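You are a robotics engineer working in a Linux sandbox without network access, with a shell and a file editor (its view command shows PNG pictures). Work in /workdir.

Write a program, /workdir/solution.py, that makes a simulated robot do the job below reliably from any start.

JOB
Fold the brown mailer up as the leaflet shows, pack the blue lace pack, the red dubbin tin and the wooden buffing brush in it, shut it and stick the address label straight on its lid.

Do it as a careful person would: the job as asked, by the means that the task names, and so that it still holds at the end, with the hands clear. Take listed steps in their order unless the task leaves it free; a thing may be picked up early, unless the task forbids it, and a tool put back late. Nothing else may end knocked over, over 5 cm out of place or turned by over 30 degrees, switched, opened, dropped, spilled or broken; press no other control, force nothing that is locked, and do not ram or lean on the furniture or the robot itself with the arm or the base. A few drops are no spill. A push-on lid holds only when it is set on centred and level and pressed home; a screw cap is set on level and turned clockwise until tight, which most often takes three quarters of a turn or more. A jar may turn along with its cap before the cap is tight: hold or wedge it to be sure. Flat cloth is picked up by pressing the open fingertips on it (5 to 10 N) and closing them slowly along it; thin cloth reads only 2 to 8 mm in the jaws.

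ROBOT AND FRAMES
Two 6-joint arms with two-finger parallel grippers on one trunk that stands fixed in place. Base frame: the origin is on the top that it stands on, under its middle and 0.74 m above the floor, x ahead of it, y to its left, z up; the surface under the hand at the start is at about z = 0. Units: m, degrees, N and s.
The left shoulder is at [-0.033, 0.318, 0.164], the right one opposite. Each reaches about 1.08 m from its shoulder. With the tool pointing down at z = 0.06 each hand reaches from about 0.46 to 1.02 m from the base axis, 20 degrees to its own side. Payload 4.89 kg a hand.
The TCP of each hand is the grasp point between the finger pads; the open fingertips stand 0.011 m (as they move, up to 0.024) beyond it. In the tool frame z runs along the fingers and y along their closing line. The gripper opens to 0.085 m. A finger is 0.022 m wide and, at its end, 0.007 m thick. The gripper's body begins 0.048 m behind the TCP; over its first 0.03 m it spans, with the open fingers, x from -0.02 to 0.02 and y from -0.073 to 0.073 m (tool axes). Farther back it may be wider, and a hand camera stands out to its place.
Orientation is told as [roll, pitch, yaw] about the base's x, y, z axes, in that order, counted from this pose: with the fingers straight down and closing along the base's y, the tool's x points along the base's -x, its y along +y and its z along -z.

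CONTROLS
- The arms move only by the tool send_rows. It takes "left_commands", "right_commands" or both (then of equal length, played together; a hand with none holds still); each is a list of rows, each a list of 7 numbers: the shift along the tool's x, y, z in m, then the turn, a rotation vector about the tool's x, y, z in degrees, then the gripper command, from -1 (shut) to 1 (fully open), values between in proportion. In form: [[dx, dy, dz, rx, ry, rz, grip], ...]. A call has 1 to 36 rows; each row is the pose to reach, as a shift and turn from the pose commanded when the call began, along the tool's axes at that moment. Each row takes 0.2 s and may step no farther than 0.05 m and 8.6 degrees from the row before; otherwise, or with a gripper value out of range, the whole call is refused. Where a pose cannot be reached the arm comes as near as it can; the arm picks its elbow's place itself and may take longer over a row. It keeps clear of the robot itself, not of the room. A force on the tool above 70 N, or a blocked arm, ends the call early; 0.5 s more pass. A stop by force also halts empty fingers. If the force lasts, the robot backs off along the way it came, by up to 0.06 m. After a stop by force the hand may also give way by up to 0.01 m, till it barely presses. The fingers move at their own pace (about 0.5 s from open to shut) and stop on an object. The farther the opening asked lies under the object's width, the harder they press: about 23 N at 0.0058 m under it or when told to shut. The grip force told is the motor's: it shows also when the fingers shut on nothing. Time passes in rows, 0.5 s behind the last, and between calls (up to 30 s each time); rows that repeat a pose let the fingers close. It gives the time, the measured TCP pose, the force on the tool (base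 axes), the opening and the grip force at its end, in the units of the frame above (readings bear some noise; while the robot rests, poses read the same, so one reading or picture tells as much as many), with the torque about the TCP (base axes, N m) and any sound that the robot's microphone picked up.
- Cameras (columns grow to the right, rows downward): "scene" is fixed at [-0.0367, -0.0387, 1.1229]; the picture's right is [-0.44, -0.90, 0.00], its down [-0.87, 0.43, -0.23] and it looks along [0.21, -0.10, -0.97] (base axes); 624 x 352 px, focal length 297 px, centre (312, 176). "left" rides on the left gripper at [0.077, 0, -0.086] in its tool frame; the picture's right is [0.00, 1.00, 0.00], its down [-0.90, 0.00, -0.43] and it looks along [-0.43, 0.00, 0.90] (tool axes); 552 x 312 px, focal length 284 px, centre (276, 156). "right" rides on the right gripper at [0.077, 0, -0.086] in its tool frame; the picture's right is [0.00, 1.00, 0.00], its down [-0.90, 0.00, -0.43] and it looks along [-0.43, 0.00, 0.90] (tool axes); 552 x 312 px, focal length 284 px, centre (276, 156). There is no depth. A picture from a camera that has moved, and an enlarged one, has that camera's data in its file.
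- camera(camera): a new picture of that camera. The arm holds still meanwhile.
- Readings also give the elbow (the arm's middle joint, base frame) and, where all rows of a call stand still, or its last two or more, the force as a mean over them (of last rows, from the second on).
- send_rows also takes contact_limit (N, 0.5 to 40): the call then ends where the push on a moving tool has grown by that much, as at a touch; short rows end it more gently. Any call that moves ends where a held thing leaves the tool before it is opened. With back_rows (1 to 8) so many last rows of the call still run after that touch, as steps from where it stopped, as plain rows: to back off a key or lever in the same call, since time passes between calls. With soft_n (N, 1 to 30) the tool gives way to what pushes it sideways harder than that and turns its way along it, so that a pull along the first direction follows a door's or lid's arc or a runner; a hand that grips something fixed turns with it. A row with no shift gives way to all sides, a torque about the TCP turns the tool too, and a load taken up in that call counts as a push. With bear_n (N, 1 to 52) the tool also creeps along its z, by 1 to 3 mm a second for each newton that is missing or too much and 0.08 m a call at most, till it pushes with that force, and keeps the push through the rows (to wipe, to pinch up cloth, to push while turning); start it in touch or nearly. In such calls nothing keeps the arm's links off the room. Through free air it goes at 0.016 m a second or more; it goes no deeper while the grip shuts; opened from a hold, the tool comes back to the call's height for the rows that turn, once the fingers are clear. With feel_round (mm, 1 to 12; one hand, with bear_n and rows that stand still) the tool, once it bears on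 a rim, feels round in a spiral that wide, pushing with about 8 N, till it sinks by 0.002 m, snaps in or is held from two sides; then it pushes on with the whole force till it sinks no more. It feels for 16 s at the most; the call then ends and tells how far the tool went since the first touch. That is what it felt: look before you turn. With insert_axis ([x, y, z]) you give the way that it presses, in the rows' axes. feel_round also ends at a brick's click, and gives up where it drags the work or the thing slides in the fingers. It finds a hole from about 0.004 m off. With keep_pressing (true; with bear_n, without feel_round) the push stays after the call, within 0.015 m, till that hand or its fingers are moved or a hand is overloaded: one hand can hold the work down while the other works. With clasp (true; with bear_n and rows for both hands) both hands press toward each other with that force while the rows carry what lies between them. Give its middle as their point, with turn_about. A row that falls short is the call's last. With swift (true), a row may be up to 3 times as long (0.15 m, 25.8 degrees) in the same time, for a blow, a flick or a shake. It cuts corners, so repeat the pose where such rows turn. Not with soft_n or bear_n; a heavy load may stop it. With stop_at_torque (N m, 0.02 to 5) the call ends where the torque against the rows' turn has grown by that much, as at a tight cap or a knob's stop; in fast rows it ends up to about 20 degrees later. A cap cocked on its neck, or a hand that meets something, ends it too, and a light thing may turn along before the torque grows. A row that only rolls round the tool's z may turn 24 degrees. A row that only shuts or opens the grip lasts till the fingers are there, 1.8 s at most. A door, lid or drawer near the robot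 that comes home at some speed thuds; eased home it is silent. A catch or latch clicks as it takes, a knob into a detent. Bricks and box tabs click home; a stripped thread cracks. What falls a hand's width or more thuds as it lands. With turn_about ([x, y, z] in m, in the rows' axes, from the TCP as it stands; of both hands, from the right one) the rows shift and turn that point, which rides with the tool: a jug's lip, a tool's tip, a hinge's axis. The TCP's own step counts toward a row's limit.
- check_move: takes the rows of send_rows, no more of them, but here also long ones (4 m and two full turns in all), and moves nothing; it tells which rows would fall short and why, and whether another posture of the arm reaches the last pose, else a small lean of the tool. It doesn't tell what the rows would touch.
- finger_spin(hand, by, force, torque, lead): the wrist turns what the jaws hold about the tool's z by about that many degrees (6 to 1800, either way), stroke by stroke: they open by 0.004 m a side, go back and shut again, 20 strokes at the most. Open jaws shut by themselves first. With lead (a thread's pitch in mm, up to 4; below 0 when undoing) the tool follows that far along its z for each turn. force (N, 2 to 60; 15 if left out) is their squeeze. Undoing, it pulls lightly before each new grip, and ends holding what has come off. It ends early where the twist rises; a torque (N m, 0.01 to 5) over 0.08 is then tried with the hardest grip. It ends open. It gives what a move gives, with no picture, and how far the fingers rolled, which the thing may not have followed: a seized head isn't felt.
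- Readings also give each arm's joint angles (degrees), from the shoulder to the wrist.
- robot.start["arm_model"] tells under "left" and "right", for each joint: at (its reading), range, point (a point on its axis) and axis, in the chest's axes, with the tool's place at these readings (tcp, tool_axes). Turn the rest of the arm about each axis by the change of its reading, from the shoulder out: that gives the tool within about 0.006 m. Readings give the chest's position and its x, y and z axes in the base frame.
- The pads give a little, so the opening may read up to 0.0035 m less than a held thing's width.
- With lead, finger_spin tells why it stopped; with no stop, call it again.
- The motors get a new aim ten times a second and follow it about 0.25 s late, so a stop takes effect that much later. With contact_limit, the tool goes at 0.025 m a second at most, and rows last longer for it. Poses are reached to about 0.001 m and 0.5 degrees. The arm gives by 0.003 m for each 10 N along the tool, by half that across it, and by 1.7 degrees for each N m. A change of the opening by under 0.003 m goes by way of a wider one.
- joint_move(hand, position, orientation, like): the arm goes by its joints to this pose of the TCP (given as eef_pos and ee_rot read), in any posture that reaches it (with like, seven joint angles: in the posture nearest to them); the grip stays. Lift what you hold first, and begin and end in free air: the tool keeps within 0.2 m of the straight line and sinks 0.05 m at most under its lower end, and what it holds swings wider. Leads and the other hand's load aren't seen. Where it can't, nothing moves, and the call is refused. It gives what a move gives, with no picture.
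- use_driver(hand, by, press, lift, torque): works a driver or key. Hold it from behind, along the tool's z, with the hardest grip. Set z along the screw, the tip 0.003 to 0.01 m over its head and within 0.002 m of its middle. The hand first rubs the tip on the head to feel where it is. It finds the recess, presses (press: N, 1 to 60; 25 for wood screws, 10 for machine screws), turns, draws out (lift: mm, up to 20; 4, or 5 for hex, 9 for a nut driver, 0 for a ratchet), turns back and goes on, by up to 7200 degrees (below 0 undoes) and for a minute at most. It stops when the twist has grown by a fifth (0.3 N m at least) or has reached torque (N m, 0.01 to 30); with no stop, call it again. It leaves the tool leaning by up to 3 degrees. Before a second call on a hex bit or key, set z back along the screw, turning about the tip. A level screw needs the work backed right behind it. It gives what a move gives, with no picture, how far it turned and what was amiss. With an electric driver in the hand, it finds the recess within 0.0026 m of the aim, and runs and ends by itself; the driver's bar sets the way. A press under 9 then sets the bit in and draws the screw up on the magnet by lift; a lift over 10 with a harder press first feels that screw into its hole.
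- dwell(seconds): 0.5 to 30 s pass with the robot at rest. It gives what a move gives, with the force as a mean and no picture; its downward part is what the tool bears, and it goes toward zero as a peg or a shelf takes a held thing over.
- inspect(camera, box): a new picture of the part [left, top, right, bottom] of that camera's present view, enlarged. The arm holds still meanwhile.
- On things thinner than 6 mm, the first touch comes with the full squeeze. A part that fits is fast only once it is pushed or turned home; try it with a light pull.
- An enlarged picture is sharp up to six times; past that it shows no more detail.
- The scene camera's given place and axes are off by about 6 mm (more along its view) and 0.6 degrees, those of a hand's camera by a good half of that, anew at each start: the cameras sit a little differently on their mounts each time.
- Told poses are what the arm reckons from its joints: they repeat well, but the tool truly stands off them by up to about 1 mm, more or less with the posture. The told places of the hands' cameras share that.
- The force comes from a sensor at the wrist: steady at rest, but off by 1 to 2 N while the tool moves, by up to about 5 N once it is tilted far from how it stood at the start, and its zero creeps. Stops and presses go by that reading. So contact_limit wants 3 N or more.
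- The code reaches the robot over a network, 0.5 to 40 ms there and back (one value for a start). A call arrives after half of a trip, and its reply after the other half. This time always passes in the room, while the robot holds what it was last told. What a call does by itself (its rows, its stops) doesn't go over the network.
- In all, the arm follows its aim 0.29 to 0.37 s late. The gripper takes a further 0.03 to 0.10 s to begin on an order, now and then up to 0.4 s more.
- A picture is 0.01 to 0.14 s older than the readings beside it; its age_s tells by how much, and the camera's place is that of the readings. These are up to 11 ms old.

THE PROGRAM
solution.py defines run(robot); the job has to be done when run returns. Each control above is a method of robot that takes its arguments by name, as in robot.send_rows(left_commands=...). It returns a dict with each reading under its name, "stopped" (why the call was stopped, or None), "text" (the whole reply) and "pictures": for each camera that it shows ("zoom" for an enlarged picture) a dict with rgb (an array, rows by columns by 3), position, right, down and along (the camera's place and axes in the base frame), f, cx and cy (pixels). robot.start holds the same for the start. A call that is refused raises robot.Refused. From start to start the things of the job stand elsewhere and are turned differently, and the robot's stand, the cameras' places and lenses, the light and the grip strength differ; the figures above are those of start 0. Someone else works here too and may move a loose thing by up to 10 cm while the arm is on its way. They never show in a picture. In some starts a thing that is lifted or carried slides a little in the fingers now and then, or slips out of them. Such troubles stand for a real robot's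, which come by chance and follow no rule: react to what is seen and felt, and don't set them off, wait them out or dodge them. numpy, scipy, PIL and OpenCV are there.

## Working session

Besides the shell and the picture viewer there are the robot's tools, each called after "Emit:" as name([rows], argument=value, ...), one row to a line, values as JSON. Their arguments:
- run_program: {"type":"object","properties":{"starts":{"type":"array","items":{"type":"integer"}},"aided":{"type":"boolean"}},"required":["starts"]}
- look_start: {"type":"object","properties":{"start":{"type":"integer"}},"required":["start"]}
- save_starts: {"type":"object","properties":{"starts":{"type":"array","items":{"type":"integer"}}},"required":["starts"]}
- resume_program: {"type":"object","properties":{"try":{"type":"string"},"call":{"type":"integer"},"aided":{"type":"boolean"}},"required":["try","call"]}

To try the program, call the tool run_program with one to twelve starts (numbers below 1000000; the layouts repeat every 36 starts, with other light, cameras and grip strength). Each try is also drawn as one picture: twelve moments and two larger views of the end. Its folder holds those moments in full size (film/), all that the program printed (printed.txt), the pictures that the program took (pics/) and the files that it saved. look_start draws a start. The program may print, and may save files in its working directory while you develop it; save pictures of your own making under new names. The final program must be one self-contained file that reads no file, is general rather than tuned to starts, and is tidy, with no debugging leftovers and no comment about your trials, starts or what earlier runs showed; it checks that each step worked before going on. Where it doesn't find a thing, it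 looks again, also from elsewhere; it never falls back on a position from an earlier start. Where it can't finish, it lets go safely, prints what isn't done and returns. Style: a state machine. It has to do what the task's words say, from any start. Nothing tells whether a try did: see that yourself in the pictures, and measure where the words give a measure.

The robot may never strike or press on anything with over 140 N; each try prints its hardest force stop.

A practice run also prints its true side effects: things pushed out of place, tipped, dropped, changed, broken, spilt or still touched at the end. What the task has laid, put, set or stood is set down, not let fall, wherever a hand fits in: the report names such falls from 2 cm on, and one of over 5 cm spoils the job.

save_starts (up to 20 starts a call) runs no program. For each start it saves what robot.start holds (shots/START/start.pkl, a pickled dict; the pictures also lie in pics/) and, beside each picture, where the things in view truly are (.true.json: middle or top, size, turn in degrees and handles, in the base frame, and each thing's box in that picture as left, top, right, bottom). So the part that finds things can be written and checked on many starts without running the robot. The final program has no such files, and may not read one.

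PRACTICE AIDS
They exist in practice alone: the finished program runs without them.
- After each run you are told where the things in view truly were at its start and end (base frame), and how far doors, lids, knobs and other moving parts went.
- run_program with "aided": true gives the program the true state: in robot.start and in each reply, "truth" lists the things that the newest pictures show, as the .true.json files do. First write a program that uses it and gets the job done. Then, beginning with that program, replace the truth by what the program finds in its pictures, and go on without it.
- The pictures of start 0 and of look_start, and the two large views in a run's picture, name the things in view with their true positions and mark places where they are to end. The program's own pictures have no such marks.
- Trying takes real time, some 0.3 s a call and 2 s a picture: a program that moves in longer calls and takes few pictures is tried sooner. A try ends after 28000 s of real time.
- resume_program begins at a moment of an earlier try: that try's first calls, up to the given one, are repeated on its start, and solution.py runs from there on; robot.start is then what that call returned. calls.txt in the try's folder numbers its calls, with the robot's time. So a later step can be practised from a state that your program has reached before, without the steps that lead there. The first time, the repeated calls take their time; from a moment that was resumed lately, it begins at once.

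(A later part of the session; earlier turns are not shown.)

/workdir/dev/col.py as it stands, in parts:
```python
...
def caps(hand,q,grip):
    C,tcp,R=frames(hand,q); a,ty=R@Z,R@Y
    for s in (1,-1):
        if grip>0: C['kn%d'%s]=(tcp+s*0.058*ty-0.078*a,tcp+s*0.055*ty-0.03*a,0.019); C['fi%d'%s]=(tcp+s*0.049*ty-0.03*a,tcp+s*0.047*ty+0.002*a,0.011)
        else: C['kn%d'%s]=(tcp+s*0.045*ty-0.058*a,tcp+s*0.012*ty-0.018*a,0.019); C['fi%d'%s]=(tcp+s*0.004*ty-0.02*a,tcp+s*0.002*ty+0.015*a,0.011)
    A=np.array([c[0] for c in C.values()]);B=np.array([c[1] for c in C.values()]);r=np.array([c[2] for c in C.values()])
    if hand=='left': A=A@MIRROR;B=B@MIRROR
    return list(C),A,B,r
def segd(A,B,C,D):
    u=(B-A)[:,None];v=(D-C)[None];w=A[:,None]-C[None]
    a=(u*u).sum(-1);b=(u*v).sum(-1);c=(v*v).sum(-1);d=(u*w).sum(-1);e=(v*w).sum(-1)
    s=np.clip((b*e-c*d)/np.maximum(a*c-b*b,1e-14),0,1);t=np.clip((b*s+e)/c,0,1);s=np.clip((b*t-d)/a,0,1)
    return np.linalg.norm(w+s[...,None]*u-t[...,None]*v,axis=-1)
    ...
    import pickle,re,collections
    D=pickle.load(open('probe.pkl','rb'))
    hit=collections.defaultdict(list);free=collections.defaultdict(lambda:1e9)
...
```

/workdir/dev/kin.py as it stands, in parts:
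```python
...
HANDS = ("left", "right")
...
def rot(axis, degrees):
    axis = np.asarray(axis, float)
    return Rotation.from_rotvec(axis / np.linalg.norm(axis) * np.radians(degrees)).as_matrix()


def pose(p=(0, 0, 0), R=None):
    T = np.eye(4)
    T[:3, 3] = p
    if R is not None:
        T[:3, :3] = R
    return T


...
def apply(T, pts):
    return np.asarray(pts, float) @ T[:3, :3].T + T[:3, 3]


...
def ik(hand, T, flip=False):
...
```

```bash
cd /workdir && ls -R runs/017_start26 runs/017_start8 | head -90; cat runs/017_start26/printed.txt | head -40; cat runs/017_start26/pics/*zoom*.json | head -30; tail -60 solution.py
```

```text
runs/017_start26:
calls.txt
film
film.png
pics
printed.txt
solution.py

runs/017_start26/film:
00_0s.png
01_0s.png
02_0s.png
03_5s.png
04_5s.png
05_5s.png
06_5s.png
07_5s.png
08_5s.png
09_8s.png
10_8s.png
11_8s.png

runs/017_start26/pics:
000_left.json
000_left.png
000_right.json
000_right.png
000_scene.json
000_scene.png
002_zoom.json
002_zoom.png
003_zoom.json
003_zoom.png
004_zoom.json
004_zoom.png
005_zoom.json
005_zoom.png
006_zoom.json
006_zoom.png
007_zoom.json
007_zoom.png
008_zoom.json
008_zoom.png
009_zoom.json
009_zoom.png
010_zoom.json
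010_zoom.png
012_zoom.json
012_zoom.png
015_zoom.json
015_zoom.png
017_zoom.json
017_zoom.png

runs/017_start8:
calls.txt
film
film.png
pics
printed.txt
probe2.pkl
solution.py

runs/017_start8/film:
00_0s.png
01_6s.png
02_19s.png
03_28s.png
04_35s.png
05_45s.png
06_52s.png
07_66s.png
08_71s.png
09_77s.png
10_87s.png
11_87s.png

runs/017_start8/pics:
000_left.json
000_left.png
000_right.json
000_right.png
000_scene.json
000_scene.png
{"position": [0.1494, -0.7591, 0.4491], "right": [0.1021, 0.9947, -0.0056], "down": [0.9947, -0.1021, 0.0074], "along": [0.0068, -0.0063, -1.0], "f": 852.5, "cx": 828.0, "cy": 468.0, "age_s": 0.136}{"position": [0.1494, -0.7591, 0.4493], "right": [0.1021, 0.9947, -0.0053], "down": [0.9947, -0.1021, 0.0067], "along": [0.0061, -0.006, -1.0], "f": 852.5, "cx": 828.0, "cy": 156.0, "age_s": 0.133}{"position": [0.1494, -0.7591, 0.4494], "right": [0.1022, 0.9947, -0.0052], "down": [0.9947, -0.1021, 0.0062], "along": [0.0056, -0.0058, -1.0], "f": 852.5, "cx": 828.0, "cy": -156.0, "age_s": 0.13}{"position": [0.1495, -0.7591, 0.4495], "right": [0.1022, 0.9947, -0.0051], "down": [0.9947, -0.1022, 0.0058], "along": [0.0052, -0.0057, -1.0], "f": 852.5, "cx": 276.0, "cy": 468.0, "age_s": 0.126}{"position": [0.1496, -0.759, 0.4495], "right": [0.1021, 0.9947, -0.0048], "down": [0.9947, -0.1021, 0.0053], "along": [0.0048, -0.0053, -1.0], "f": 852.5, "cx": 276.0, "cy": 156.0, "age_s": 0.123}{"position": [0.1497, -0.7591, 0.4495], "right": [0.1021, 0.9947, -0.0043], "down": [0.9947, -0.1021, 0.0049], "along": [0.0044, -0.0048, -1.0], "f": 852.5, "cx": 276.0, "cy": -156.0, "age_s": 0.12}{"position": [0.1498, -0.7592, 0.4494], "right": [0.102, 0.9947, -0.0036], "down": [0.9947, -0.102, 0.0043], "along": [0.0039, -0.004, -1.0], "f": 852.5, "cx": -276.0, "cy": 468.0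, "age_s": 0.117}{"position": [0.1498, -0.7595, 0.4494], "right": [0.102, 0.9947, -0.0026], "down": [0.9947, -0.102, 0.0039], "along": [0.0035, -0.003, -1.0], "f": 852.5, "cx": -276.0, "cy": 156.0, "age_s": 0.114}{"position": [0.1499, -0.7597, 0.4492], "right": [0.102, 0.9947, -0.0016], "down": [0.9947, -0.1019, 0.0033], "along": [0.003, -0.002, -1.0], "f": 852.5, "cx": -276.0, "cy": -156.0, "age_s": 0.111}{"position": [0.26, -0.9496, 0.2497], "right": [0.9555, 0.295, -0.0004], "down": [0.295, -0.9555, -0.0023], "along": [-0.0011, 0.0021, -1.0], "f": 284.2, "cx": 276.0, "cy": 156.0, "age_s": 0.127}{"position": [0.1399, -0.1751, 0.2745], "right": [0.4569, 0.8896, 0.0004], "down": [0.8896, -0.4569, -0.003], "along": [-0.0024, 0.0017, -1.0], "f": 284.2, "cx": 276.0, "cy": 156.0, "age_s": 0.132}{"position": [0.2248, -0.0087, 0.1284], "right": [0.891, -0.4539, 0.0029], "down": [-0.1585, -0.3052, 0.939], "along": [-0.4253, -0.8371, -0.344], "f": 284.2, "cx": 276.0, "cy": 156.0, "age_s": 0.128}
def mm(*v):
    return np.array(v, float) / 1000


def project(cam, pts):
    d = np.atleast_2d(pts) - cam['position']
    z = d @ cam['along']
    return np.c_[cam['cx'] + cam['f'] * (d @ cam['right']) / z, cam['cy'] + cam['f'] * (d @ cam['down']) / z]


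def rows_of(T0, path, grip):
    out = []
    for T in path:
        D = inv(T0) @ T
        out.append([float(v) for v in (*D[:3, 3], *Rotation.from_matrix(D[:3, :3]).as_rotvec(degrees=True), grip)])
    return out

import pickle,re
def rnd(rng,lo,hi,tilt):
    a=rng.uniform(0,360)
    return pose(rng.uniform(lo,hi),rot(rot(Z,a)@X,tilt*rng.uniform()**1.3)@rot(Z,rng.uniform(-180,180))@DOWN)
def ok(h,path):
    q=[ik(h,T) for T in path]
    if any(v is None for v in q): return False
    q=np.array(q)
    return (q>LIM[:,0]+1).all() and (q<LIM[:,1]-1).all() and (len(q)<2 or np.abs(np.diff(q,axis=0)).max()<25)
def view(p,d,yaw,pitch=0):
    R=rot(Z,yaw)@rot(Y,25.5-pitch)@DOWN
    al=R@np.array([-0.43,0,0.9]); return pose(np.array(p)-d*al-R@mm(77,0,-86),R)
def tiles(robot,h,n):
    for i in range(n):
        for j in range(n): robot.inspect(camera=h,box=[552*i//n,312*j//n,552*(i+1)//n,312*(j+1)//n])
def run(robot):
    g=Rig(robot); M=g.M()
    if M[1,3]<-0.5:
        g.jm('right',view([0.15,-0.76,0],0.45,-6)); tiles(robot,'right',3)
        g.jm('right',view([0.26,-0.95,0],0.25,-73)); tiles(robot,'right',1)
        g.jm('left',view([0.14,-0.175,0.075],0.2,-27)); tiles(robot,'left',1)
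        g.jm('left',view([0.14,-0.175,0.06],0.2,-117,70)); tiles(robot,'left',1)
        return
    rng=np.random.default_rng(1); out=[]
    home={'left':pose([0.5,0.45,0.35],DOWN),'right':pose([0.5,-0.45,0.35],DOWN)}
    for h in HANDS: g.jm(h,home[h])
    for k in range(16):
        a,b=HANDS[::1 if k<8 else -1]
        if k==8: g.jm(b,home[b])
        while True:
            T=rnd(rng,[0.33,-0.12,0.2],[0.45,0.12,0.25],50)
            if ok(a,[T]):
                try: g.jm(a,T); break
                except robot.Refused: pass
        for j in range(40):
            while True:
                U=rnd(rng,T[:3,3]-[.13,.13,.1],T[:3,3]+[.13,.13,.1],55)
                p=between(g.cmd[b],U,1,180,120); P=p[5:72:6]+p[73::2]
                if ok(b,P): break
            r=robot.check_move(**{b+'_commands':rows_of(g.cmd[b],P,1)})
            out.append(({a:np.array([g.at(a)]*36),b:np.array(P)},1,r['text']))
    pickle.dump(out,open('probe2.pkl','wb'))
```

View /workdir/start0/pics/000_scene.png

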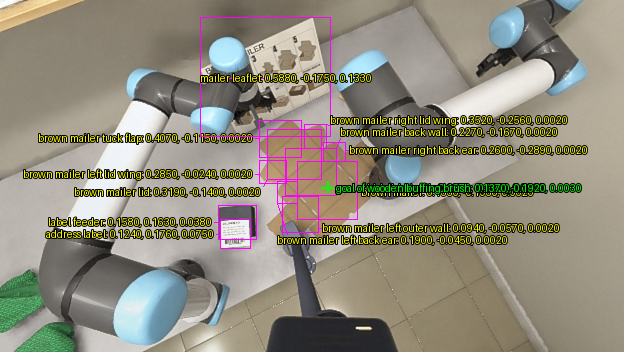

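```bash
cd /workdir && cat > dev/ortho.py <<'EOF'
import sys; sys.path.insert(0,'/workdir/dev')
from kin import *
import cv2, json
def load(p):
    c=json.load(open(p+'.json')); c={k:np.array(v) for k,v in c.items()}; c['rgb']=cv2.imread(p+'.png')[...,::-1].copy(); return c
def project(cam, pts):
    d = np.asarray(pts) - cam['position']
    z = d @ cam['along']
    return np.stack([cam['cx'] + cam['f'] * (d @ cam['right']) / z, cam['cy'] + cam['f'] * (d @ cam['down']) / z],-1)
def ortho(cams,M,x0,x1,y0,y1,res,z,grid=20):
    xs=np.arange(x0,x1,res); ys=np.arange(y1,y0,-res)
    G=np.stack(np.broadcast_arrays(xs[None],ys[:,None],z),-1)/1000
    P=apply(M,G); out=np.zeros(G.shape,np.uint8)
    for c in cams:
        uv=project(c,P).astype(np.float32)-0.5; h,w=c['rgb'].shape[:2]
        m=(uv[...,0]>=-1.5)&(uv[...,0]<=w+.5)&(uv[...,1]>=-1.5)&(uv[...,1]<=h+.5)
        out[m]=cv2.remap(c['rgb'],uv[...,0],uv[...,1],cv2.INTER_CUBIC,borderMode=cv2.BORDER_REPLICATE)[m]
    out=out[...,::-1].copy()
    for x in range(int(np.ceil(x0/grid))*grid,int(x1),grid):
        u=int(round((x-x0)/res)); cv2.putText(out,str(x),(u-10,10),0,0.3,(255,0,0))
        for y in range(int(np.ceil(y0/grid))*grid,int(y1),grid):
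            v=int(round((y1-y)/res)); cv2.circle(out,(u,v),1,(255,0,0),-1)
    for y in range(int(np.ceil(y0/grid))*grid,int(y1),grid): cv2.putText(out,str(y),(0,int(round((y1-y)/res))+3),0,0.3,(255,0,0))
    return out
EOF
python3 - <<'EOF'
import sys; sys.path.insert(0,'/workdir/dev')
from ortho import *
t=json.load(open('/workdir/shots/26/pics/000_scene.true.json'))
print(type(t)); 
for x in (t if isinstance(t,list) else t.values()): print(x)
cams=[load('/workdir/runs/017_start26/pics/%03d_zoom'%i) for i in range(2,11)]
M=pose([0.053,-0.673,0],rot(Z,-96))
cv2.imwrite('/workdir/pics/ortho.png',ortho(cams,M,-290,290,-160,340,0.4,3))
EOF
```

```text
<class 'dict'>
0.0
[{'name': 'brown mailer', 'centre': [0.053, -0.673, 0.002], 'size': [0.206, 0.118, 0.003], 'yaw': -96.0, 'tilt': 0, 'foot_top_z': [0.0, 0.003], 'box': [272, 229, 383, 310]}, {'name': 'blue lace pack', 'centre': [0.348, -0.928, 0.018], 'size': [0.09, 0.042, 0.017], 'yaw': 103.0, 'tilt': 0, 'foot_top_z': [0.009, 0.026], 'box': [478, 224, 525, 253]}, {'name': 'brown mailer inside', 'top': [0.057, -0.674, 0.003], 'size': [0.162, 0.091], 'yaw': -96.0}, {'name': 'red dubbin tin', 'centre': [0.26, -0.949, 0.018], 'size': [0.053, 0.053, 0.018], 'yaw': 99.0, 'tilt': 0, 'foot_top_z': [0.009, 0.027], 'box': [481, 253, 509, 277]}, {'name': 'wooden buffing brush', 'centre': [0.175, -0.979, 0.019], 'size': [0.1, 0.034, 0.019], 'yaw': 110.0, 'tilt': 0, 'foot_top_z': [0.009, 0.028], 'box': [466, 282, 522, 311]}, {'name': 'address label', 'centre': [0.138, -0.174, 0.075], 'size': [0.1, 0.092, 0.0], 'yaw': -117.0, 'tilt': 0, 'foot_top_z': [0.074, 0.076], 'box': [175, 130, 210, 155]}, {'name': 'goods board', 'centre': [0.261, -0.954, 0.005], 'size': [0.14, 0.27, 0.009], 'yaw': 107.0, 'tilt': 0, 'foot_top_z': [0.0, 0.009], 'box':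 [451, 222, 534, 332]}, {'name': 'brown mailer right lid wing', 'centre': [0.232, -0.815, 0.002], 'handles': [[0.239, -0.847, 0.002]], 'moves': 'turns', 'axis': [-0.99, 0.11, 0.0], 'pivot': [0.234, -0.786, 0.002], 'now': 0.0, 'shut_open': [90.0, 0.0], 'box': [403, 232, 451, 261]}, {'name': 'brown mailer tuck flap', 'centre': [0.337, -0.705, 0.002], 'handles': [[0.364, -0.708, 0.002]], 'moves': 'turns', 'axis': [-0.11, -0.99, 0.0], 'pivot': [0.302, -0.701, 0.002], 'now': -0.0, 'shut_open': [90.0, 0.0], 'box': [371, 187, 444, 230]}, {'name': 'brown mailer lid', 'centre': [0.246, -0.695, 0.002], 'moves': 'turns', 'axis': [-0.11, -0.99, 0.0], 'pivot': [0.188, -0.689, 0.002], 'now': -0.0, 'shut_open': [90.0, 0.0], 'box': [338, 196, 432, 256]}, {'name': 'brown mailer right back ear', 'centre': [0.135, -0.81, 0.002], 'handles': [[0.129, -0.83, 0.002]], 'moves': 'turns', 'axis': [-0.99, 0.11, 0.0], 'pivot': [0.14, -0.784, 0.002], 'now': 0.0, 'shut_open': [90.0, 0.0], 'box': [383, 258, 421, 290]}, {'name': 'label feeder', 'centre': [0.171, -0.191, 0.038], 'size': [0.12, 0.118, 0.075], 'yaw': -117.0, 'tilt': 0, 'foot_top_z': [0.0, 0.075], 'box': [188, 129, 212, 178]}, {'name': 'brown mailer back wall', 'centre': [0.15, -0.684, 0.002], 'moves': 'turns', 'axis': [-0.11, -0.99, 0.0], 'pivot': [0.112, -0.68, 0.002], 'now': -0.0, 'shut_open': [90.0, 0.0], 'box': [313, 215, 405, 276]}, {'name': 'mailer leaflet', 'centre': [0.567, -0.58, 0.133], 'size': [0.42, 0.193, 0.265], 'yaw': -98.0, 'tilt': 0, 'foot_top_z': [0.0, 0.265], 'box': [334, 38, 508, 197]}, {'name': 'brown mailer right wall top', 'centre': [0.033, -0.856, 0.002], 'moves': 'turns', 'axis': [-0.99, 0.11, 0.0], 'pivot': [0.033, -0.852, 0.002], 'now': 0.0, 'shut_open': [90.0, 0.0], 'box': [377, 299, 417, 335]}]
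```

View /workdir/pics/ortho.png

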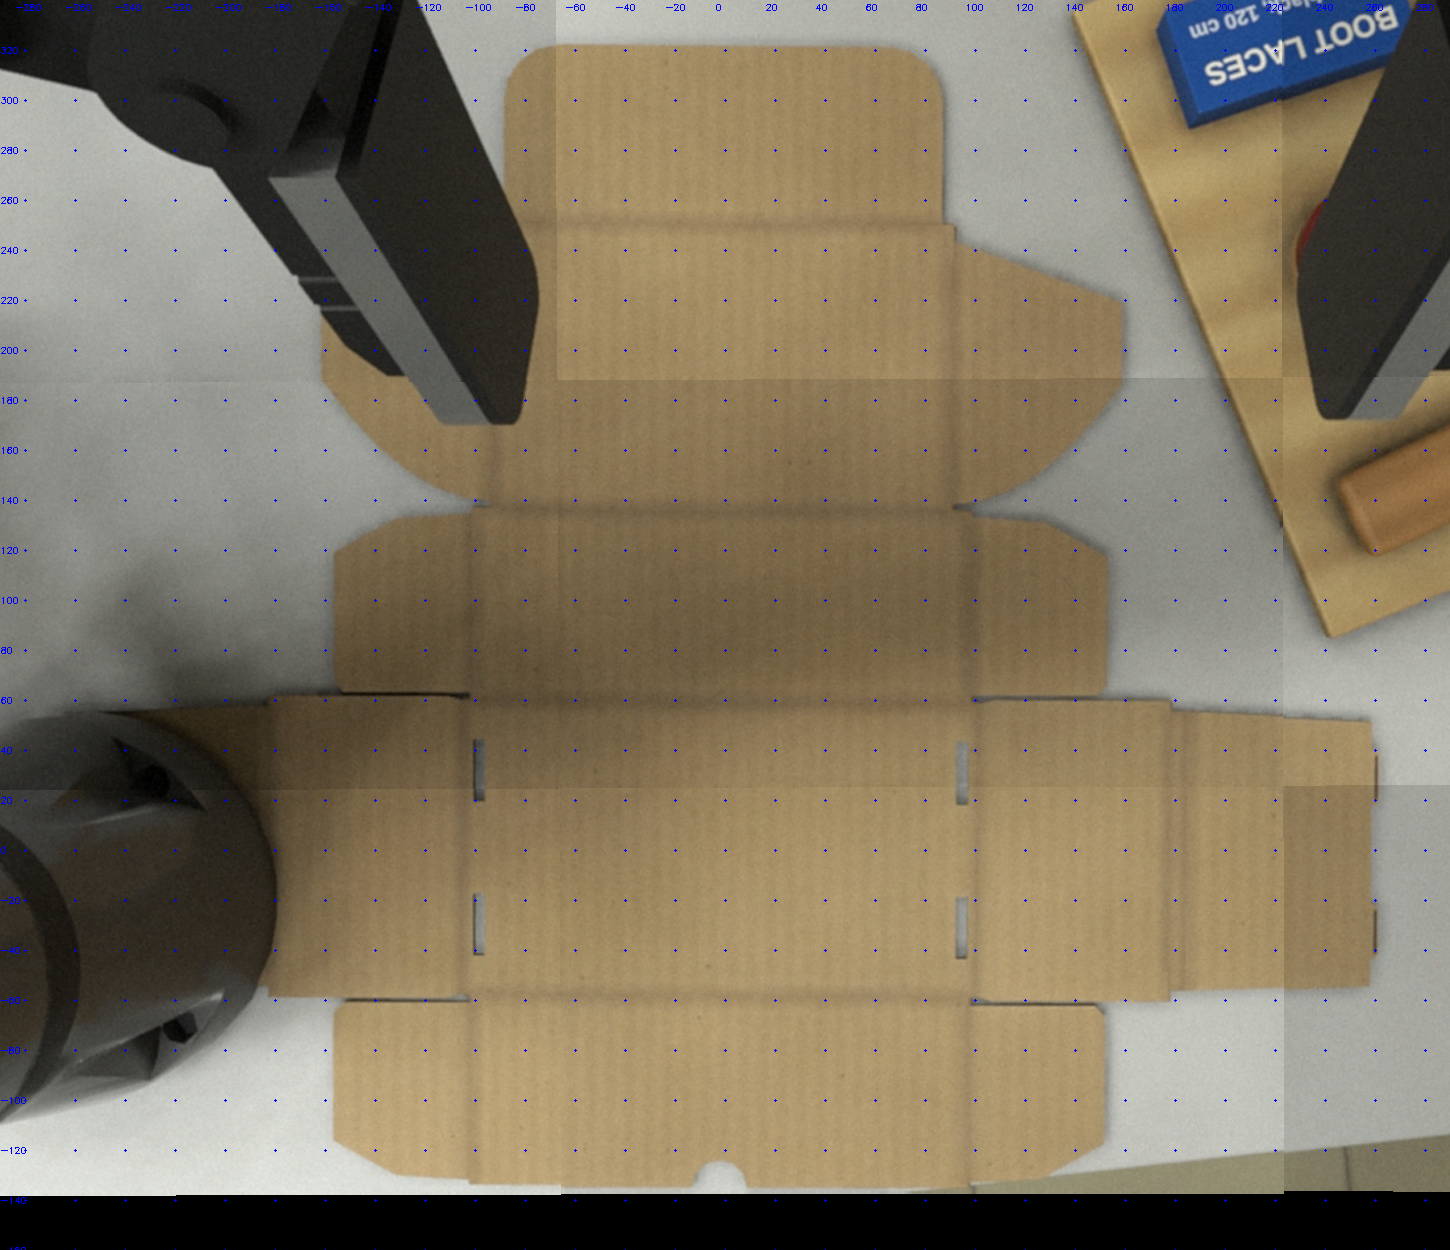

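```bash
cd /workdir && python3 -c "
import cv2,numpy as np
a=[cv2.imread('runs/017_start26/pics/%03d_zoom.png'%i) for i in (12,15,17)]
cv2.imwrite('pics/m.png',cv2.resize(np.vstack([np.hstack(a[:2]),np.hstack([a[2],a[2]*0])]),None,fx=1.3,fy=1.3,interpolation=cv2.INTER_CUBIC))"
```

```text
(no output)
```

View /workdir/pics/m.png

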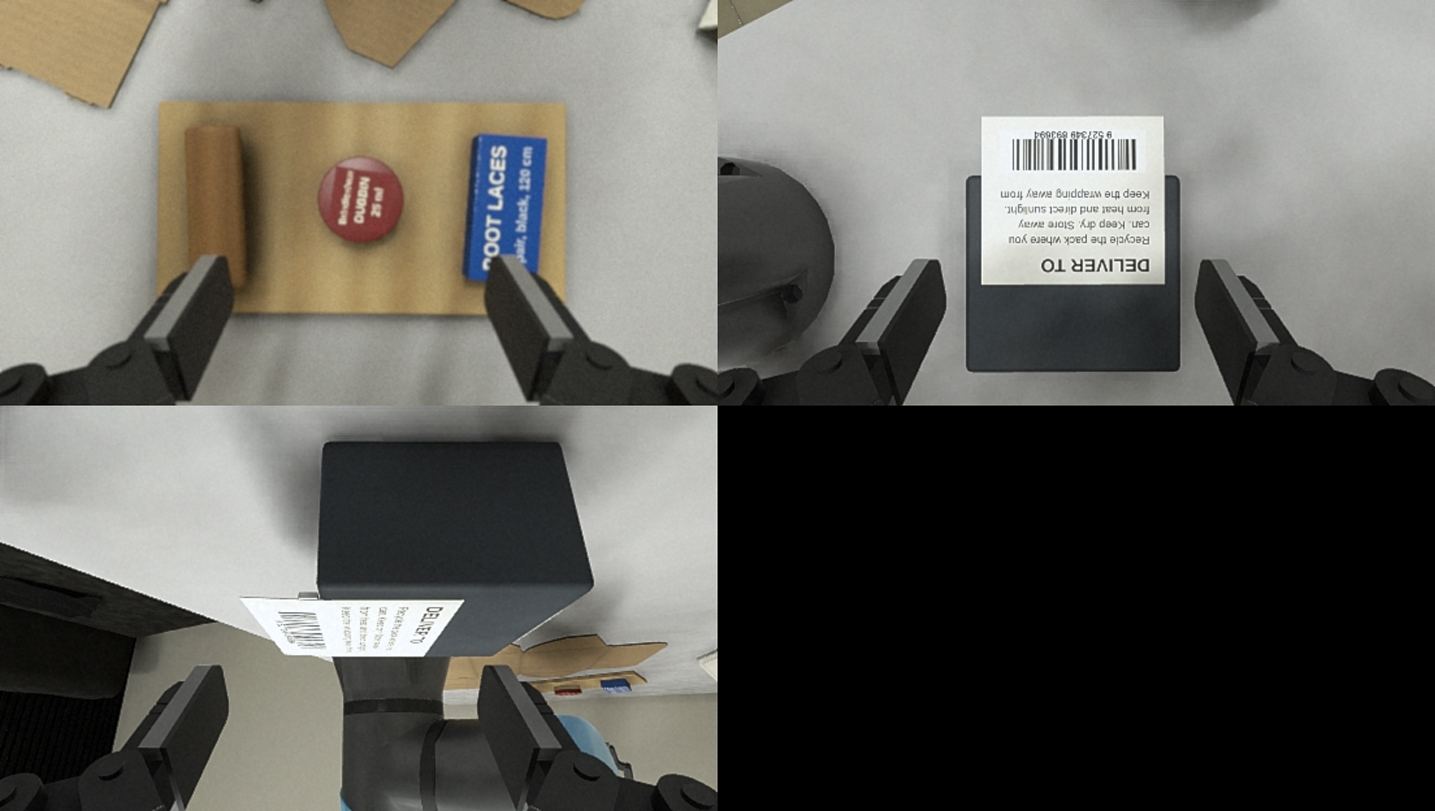

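```bash
cd /workdir/dev && cp ../runs/017_start8/probe2.pkl . && sed -i "s/D=pickle.load(open('probe.pkl','rb'))/import sys; D=pickle.load(open('probe2.pkl','rb')) if len(sys.argv)>1 else pickle.load(open('probe.pkl','rb'))[:300]/" col.py && python3 col.py 2; python3 col.py; python3 - <<'EOF'
import pickle,re,collections
for f in ('probe.pkl','probe2.pkl'):
    D=pickle.load(open(f,'rb'))
    if f=='probe.pkl': D=D[:300]
    c=collections.Counter()
    for P,g,t in D:
        for m in re.findall(r'(left|right) hand would fall short: [^(]*\(row (\d+): ([^;]*); short by ([\d.]+)',t): c[m[2]]+=1
    print(c)
EOF
```

```text
body base w1 free 38 hit n 1 [34]
other body body free -58 hit n 16 [-13, -24, -26, -29, -31, -35, -37]
other body box free -50 hit n 26 [-4, -9, -9, -11, -12, -13, -14]
other body cam free -52 hit n 23 [-2, -10, -12, -18, -18, -19, -20]
other body fi free -47 hit n 5 [-11, -19, -20, -27, -31]
other body fore free 8 hit n 0 []
other body kn free -55 hit n 61 [-2, -7, -9, -9, -10, -15, -17]
other body w1 free 8 hit n 0 []
other body w2 free -11 hit n 8 [0, -5, -9, -10, -15, -16, -17]
other body w3 free -17 hit n 4 [3, -6, -11, -22]
other box box free -33 hit n 1 [-8]
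other box cam free -28 hit n 1 [-24]
other box fi free -28 hit n 3 [-7, -27, -29]
other box kn free -36 hit n 11 [11, -5, -9, -12, -13, -13, -21]
other box w2 free -1 hit n 2 [2, -8]
other box w3 free -23 hit n 7 [-3, -4, -6, -7, -8, -8, -10]
other cam cam free -24 hit n 0 []
other cam fi free -22 hit n 2 [-10, -14]
other cam kn free -33 hit n 11 [-6, -14, -15, -15, -16, -17, -18]
other cam w2 free -4 hit n 9 [2, -1, -2, -5, -6, -7, -11]
other cam w3 free -29 hit n 15 [1, 1, 0, -1, -3, -4, -4]
other el w3 free 25 hit n 2 [22, 18]
other fi fi free -22 hit n 0 []
other fi kn free -29 hit n 4 [6, -11, -16, -27]
other fi w3 free -9 hit n 0 []
other fore w2 free -3 hit n 1 [-6]
other fore w3 free 1 hit n 0 []
other kn kn free -37 hit n 12 [1, -10, -13, -21, -28, -28, -29]
other kn w1 free 7 hit n 0 []
other kn w2 free -9 hit n 5 [-11, -11, -12, -14, -22]
other kn w3 free -42 hit n 16 [-6, -6, -7, -7, -9, -9, -10]
other w1 w2 free -2 hit n 0 []
other w1 w3 free 6 hit n 0 []
other w2 w2 free -13 hit n 31 [5, 3, 0, -1, -2, -3, -6]
other w2 w3 free -11 hit n 77 [3, 3, 1, 1, 1, 1, 1]
other w3 w3 free -8 hit n 19 [3, 2, 1, 1, 0, -2, -3]
body base cam free 24 hit n 2 [35, 19]
body base fi free 24 hit n 2 [36, 18]
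body base kn free 26 hit n 1 [31]
body base w1 free 37 hit n 3 [37, 36, 35]
body pole body free -42 hit n 3 [-11, -19, -29]
body pole box free -32 hit n 4 [15, 14, -18, -27]
body pole cam free -25 hit n 16 [12, 10, 7, 3, 2, 0, -4]
body pole el free -42 hit n 7 [-7, -11, -19, -29, -36, -42, -43]
body pole fi free -24 hit n 8 [33, 11, 10, 3, -4, -18, -18]
body pole kn free -38 hit n 24 [22, 14, 14, 7, 7, 5, -1]
body pole up free -14 hit n 0 []
body pole w1 free -48 hit n 3 [-52, -57, -57]
body pole w2 free -60 hit n 14 [8, 2, -4, -5, -22, -35, -36]
body pole w3 free -45 hit n 1 [-19]
body sh cam free 17 hit n 7 [20, 19, 17, 17, 16, 14, 13]
body sh fi free 7 hit n 24 [24, 24, 23, 21, 21, 21, 20]
body sh kn free 7 hit n 17 [25, 24, 24, 21, 19, 18, 18]
other body sh free 9 hit n 0 []
other sh w2 free 12 hit n 1 [5]
other sh w3 free 5 hit n 1 [-4]
other up w2 free 8 hit n 0 []
other up w3 free 5 hit n 4 [13, 0, -3, -6]
Counter({"the arm would meet the robot's body": 136, 'the arm would meet the other arm': 6})
Counter({'the arm would meet the other arm': 372, "the arm would meet the robot's body": 1})
```

```bash
cd /workdir/dev && python3 - <<'EOF'
from col import *
import pickle,re,json
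D=pickle.load(open('probe.pkl','rb'))[:300]
H=[];F=[]
for P,g,t in D:
    m=re.findall(r'(left|right) hand would fall short: [^(]*\(row (\d+): ([^;]*); short by ([\d.]+)',t)
    k=min([int(x[1]) for x in m])-1 if m else 36
    for h in HANDS:
        if np.abs(P[h][0]-P[h][-1]).max()<1e-6: continue
        for i in range(max(0,k-8),k): F.append(caps(h,ik(h,P[h][i]),g)[1:])
    if m and 'body' in m[0][2]:
        h=m[0][0]; N,A,B,r=caps(h,ik(h,P[h][k]),g); d=segd(A,B,A,B)-r[:,None]-r[None]
        if d[0,5:].min()>0.039 and d[1,5:].min()>0.027: H.append((A,B,r))
H=[np.array([c[i] for c in H]) for i in range(3)];F=[np.array([c[i] for c in F]) for i in range(3)]
def cl(S,p):
    d=segd(S[0].reshape(-1,3),S[1].reshape(-1,3),np.array([[p[0],p[1],0]]),np.array([[p[0]+p[2],p[1]+p[3],1.]]))[:,0].reshape(S[2].shape)-S[2]
    return d.min(1)
from scipy.optimize import minimize
def cost(p): return np.minimum(np.maximum(cl(H,p)-p[4],0),0.04).sum()+np.maximum(p[4]-cl(F,p),0).sum()
r=minimize(cost,[-0.05,0,0.0,0.0,0.04],method='Powell'); print(r.x,r.fun,len(H[0]))
print(np.sort(cl(H,r.x)*1000).round()); print(np.sort(cl(F,r.x)*1000).round()[:30])
for s in range(36):
    c=json.load(open('../shots/%d/pics/000_scene.json'%s)); print(s,c['position'],c['f'],end=' | ')
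EOF
```

```text
[ 2.53792896  0.          0.          0.         -0.54220713] 2.96 74
[2192. 2217. 2219. 2222. 2233. 2236. 2241. 2254. 2254. 2259. 2263. 2266.
 2279. 2282. 2291. 2295. 2299. 2305. 2307. 2311. 2317. 2319. 2321. 2325.
 2326. 2326. 2327. 2328. 2330. 2331. 2333. 2334. 2341. 2342. 2344. 2349.
 2350. 2351. 2352. 2352. 2352. 2354. 2354. 2355. 2356. 2357. 2358. 2361.
 2364. 2365. 2366. 2370. 2371. 2371. 2373. 2374. 2374. 2375. 2376. 2377.
 2378. 2379. 2380. 2381. 2382. 2382. 2384. 2384. 2385. 2387. 2388. 2407.
 2415. 2451.]
[2025. 2026. 2027. 2028. 2030. 2031. 2032. 2034. 2035. 2036. 2038. 2039.
 2039. 2039. 2040. 2040. 2041. 2041. 2042. 2042. 2043. 2044. 2044. 2046.
 2047. 2049. 2049. 2051. 2051. 2051.]
0 [-0.0367, -0.0387, 1.1229] 297.2 | 1 [0.2974, 0.0908, 1.1084] 282.8 | 2 [1.0284, -0.9182, 1.0653] 483.6 | 3 [0.3303, -0.2984, 0.8835] 376.0 | 4 [-0.2422, -0.2238, 1.1642] 390.4 | 5 [0.3199, 0.2003, 1.1274] 299.7 | 6 [-0.076, 0.1868, 0.9736] 363.2 | 7 [0.9102, -0.3204, 1.5868] 483.6 | 8 [0.1219, -0.9067, 0.8282] 483.6 | 9 [0.6854, -0.4125, 0.4446] 483.6 | 10 [-0.0595, 0.0663, 1.0775] 281.7 | 11 [0.3708, -0.0048, 1.1165] 264.2 | 12 [0.5455, -0.0232, 0.9677] 410.3 | 13 [-0.305, 0.2617, 0.7934] 368.4 | 14 [0.4693, -0.0502, 1.4246] 466.3 | 15 [1.0548, -0.4983, 0.5918] 483.6 | 16 [0.4289, 0.0143, 1.4749] 466.5 | 17 [0.3194, 0.2903, 1.167] 261.2 | 18 [-0.1776, -0.0724, 1.4927] 333.3 | 19 [-0.184, -0.3976, 1.4581] 483.6 | 20 [0.2915, 0.0976, 1.1129] 310.3 | 21 [-0.1912, 0.2737, 0.9757] 357.7 | 22 [-0.0387, -0.0677, 1.1533] 274.1 | 23 [-0.1416, -0.2846, 1.49] 483.6 | 24 [-0.2562, -0.8734, 0.9745] 294.6 | 25 [-0.0748, -0.262, 1.1952] 394.3 | 26 [-0.5305, -1.1076, 0.7195] 483.6 | 27 [-0.0053, 0.0044, 1.1552] 246.9 | 28 [-0.0128, -0.0073, 1.1378] 245.7 | 29 [1.0357, -0.9962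, 0.6052] 483.6 | 30 [-0.0453, -0.0661, 1.1411] 336.1 | 31 [0.7116, -0.7821, 0.4342] 483.6 | 32 [0.4541, 0.0753, 1.0816] 401.8 | 33 [0.2983, 0.1247, 1.1291] 296.4 | 34 [-0.2235, -0.3218, 1.4989] 421.6 | 35 [0.4063, 0.0334, 1.1431] 308.6 | 
```

View /workdir/runs/017_start8/film.png

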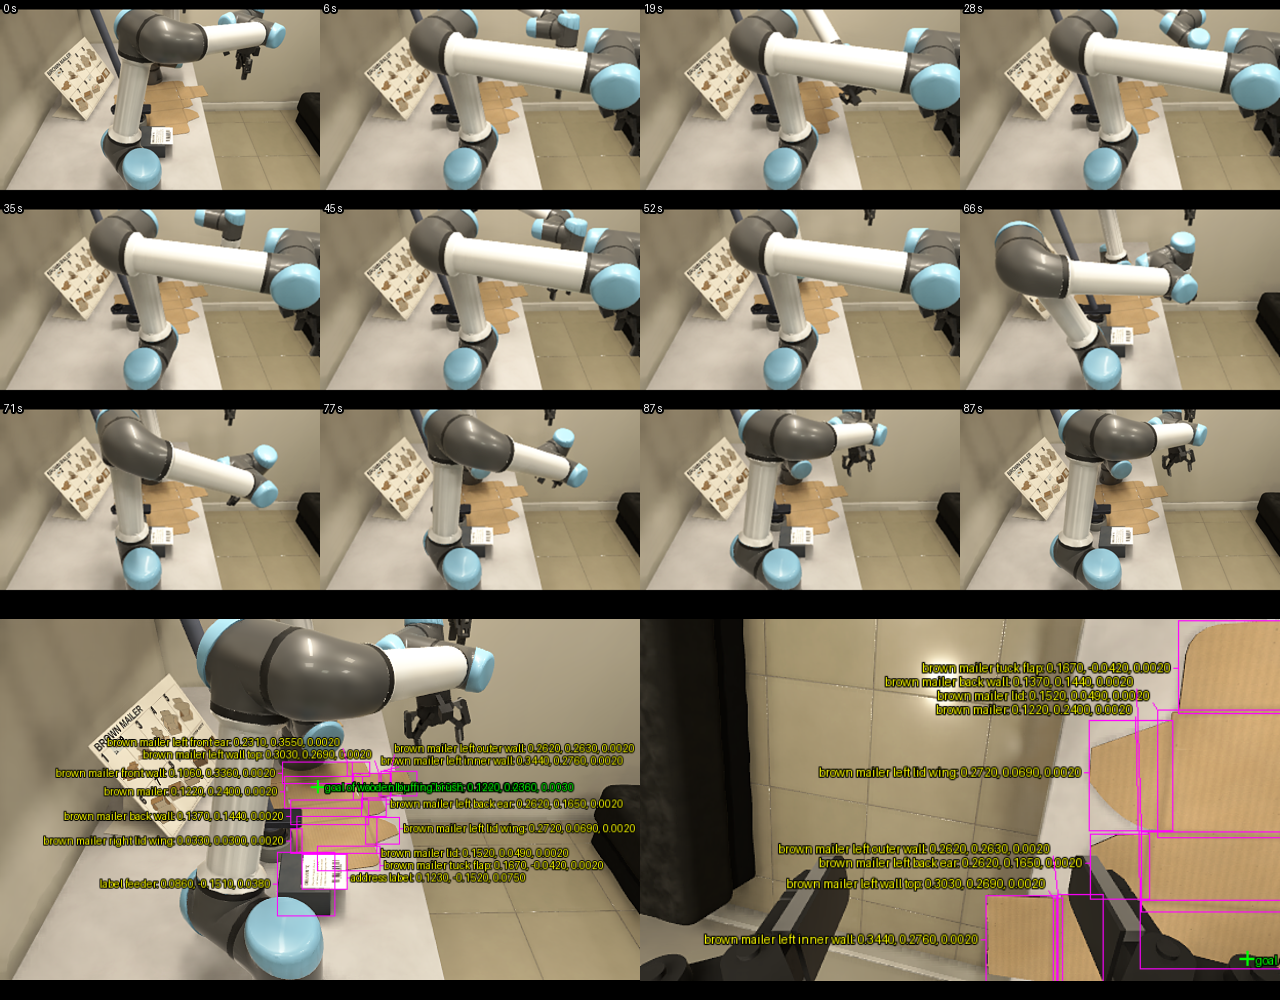

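```bash
cd /workdir/dev && python3 - <<'EOF'
from col import *
import pickle,re,json
D=pickle.load(open('probe.pkl','rb'))[:300]
H=[];F=[]
for P,g,t in D:
    m=re.findall(r'(left|right) hand would fall short: [^(]*\(row (\d+): ([^;]*); short by ([\d.]+)',t)
    k=min([int(x[1]) for x in m])-1 if m else 36
    for h in HANDS:
        if np.abs(P[h][0]-P[h][-1]).max()<1e-6: continue
        for i in range(max(0,k-8),k): F.append(caps(h,ik(h,P[h][i]),g)[1:])
    if m and 'body' in m[0][2]:
        h=m[0][0]; N,A,B,r=caps(h,ik(h,P[h][k]),g); d=segd(A,B,A,B)-r[:,None]-r[None]
        if d[0,5:].min()>0.039 and d[1,5:].min()>0.027: H.append((A,B,r))
H=[np.array([c[i] for c in H]) for i in range(3)];F=[np.array([c[i] for c in F]) for i in range(3)]
# occupancy: clearance of free capsules at grid points in plane y=0 and x=-0.06
A=F[0].reshape(-1,3);B=F[1].reshape(-1,3);r=F[2].ravel()
xs=np.arange(-0.2,0.13,0.02)
print('z   ',' '.join('%4d'%round(x*1000) for x in xs))
for z in np.arange(0.8,0,-0.05):
    P=np.c_[xs,0*xs,0*xs+z]; d=(segd(A,B,P,P+[0,0,1e-5])-r[:,None]).min(0)
    print('%.2f'%z,' '.join('%4d'%(v*1000) if v>0 else '   .' for v in d))
def cl(S,p):
    d=segd(S[0].reshape(-1,3),S[1].reshape(-1,3),np.array([[p[0],p[1],0]]),np.array([[p[0]+p[2],p[1]+p[3],1.]]))[:,0].reshape(S[2].shape)-S[2]
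    return d.min(1)
for x in (-0.03,-0.04,-0.05,-0.06,-0.07):
  for y in (-0.02,0,0.02):
    p=[x,y,0,0]; print(x,y,np.percentile(cl(H,p)*1000,[10,50,75,90,100]).round(),np.sort(cl(F,p)*1000).round()[[0,5,20]])
EOF
```

```text
z    -200 -180 -160 -140 -120 -100  -80  -60  -40  -20    0   20   40   60   80  100  120
0.80  300  294  288  280  272  266  261  257  253  251  248  246  245  245  244  244  245
0.75  261  255  245  235  226  219  213  208  204  201  198  197  196  195  194  194  196
0.70  224  216  204  192  182  173  165  160  155  152  149  147  146  145  144  144  147
0.65  189  181  166  153  140  129  120  112  107  103   99   97   96   96   94   95   99
0.60  154  147  136  120  104   90   77   67   60   54   50   47   47   47   44   45   51
0.55  122  114  108   97   79   61   44   29   18    9    2    .    .    .    .    .    8
0.50   94   84   77   72   63   44   24    5    .    .    .    .    .    .    .    .    .
0.45   66   59   55   53   44   32   16    .    .    .    .    .    .    .    .    .    .
0.40   44   35   29   27   30   24   12    5    .    .    .    .    .    .    .    .    .
0.35   44   34   28   26   29   32   24   15    1    .    .    .    .    .    .    .    .
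0.30   65   58   53   52   54   43   31   19   10    .    .    .    .    .    .    .    .
0.25   91   80   72   68   66   55   40   28   17    0    .    .    .    .    .    .    .
0.20  106   97   90   86   71   56   43   35   25    9    .    .    .    .    .    .    .
0.15  135  122  104   86   68   52   39   30   29   22    2    .    .    .    .    .    .
0.10  146  127  109   92   76   61   46   36   33   32   21    9    0    .    .    .    .
0.05  161  143  126  109   93   80   69   62   60   50   40   28   20    7    .    .    .
-0.03 -0.02 [-13.  24.  38.  56.  87.] [-36. -25. -14.]
-0.03 0 [-10.  20.  33.  52.  74.] [-33. -17.  -6.]
-0.03 0.02 [-9. 23. 36. 51. 70.] [-31. -15.  -2.]
-0.04 -0.02 [-8. 30. 47. 66. 94.] [-26. -19.  -8.]
-0.04 0 [-3. 28. 41. 61. 82.] [-23.  -8.   2.]
-0.04 0.02 [-2. 31. 44. 57. 79.] [-21.  -5.   6.]
-0.05 -0.02 [  2.  37.  55.  76. 102.] [-17. -15.  -3.]
-0.05 0 [ 6. 36. 51. 70. 90.] [-13.   1.   9.]
-0.05 0.02 [ 2. 41. 50. 67. 88.] [-11.   0.  12.]
-0.06 -0.02 [  8.  46.  63.  85. 110.] [-14.  -9.   1.]
-0.06 0 [14. 45. 61. 77. 99.] [-3.  7. 14.]
-0.06 0.02 [ 7. 49. 59. 77. 97.] [-1.  8. 21.]
-0.07 -0.02 [ 17.  52.  71.  93. 118.] [-10.  -4.   5.]
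-0.07 0 [ 20.  54.  71.  84. 108.] [ 7. 13. 21.]
-0.07 0.02 [ 13.  57.  68.  86. 106.] [ 9. 17. 29.]
```

```bash
cd /workdir && python3 - <<'EOF'
import sys; sys.path.insert(0,'/workdir/dev')
from ortho import *
ims=[]
for s in (2,15,29,31,24,13):
    c=load('shots/%d/pics/000_scene'%s); im=cv2.resize(c['rgb'][...,::-1].copy(),None,fx=1.3,fy=1.3,interpolation=cv2.INTER_CUBIC)
    for z in np.arange(0,1.01,0.1):
        u=project(c,[0,0,z])*1.3; cv2.circle(im,(int(u[0]),int(u[1])),2,(0,0,255),-1)
    ims.append(im)
cv2.imwrite('pics/m.png',np.vstack([np.hstack(ims[i:i+2]) for i in (0,2,4)]))
EOF
```

```text
(no output)
```

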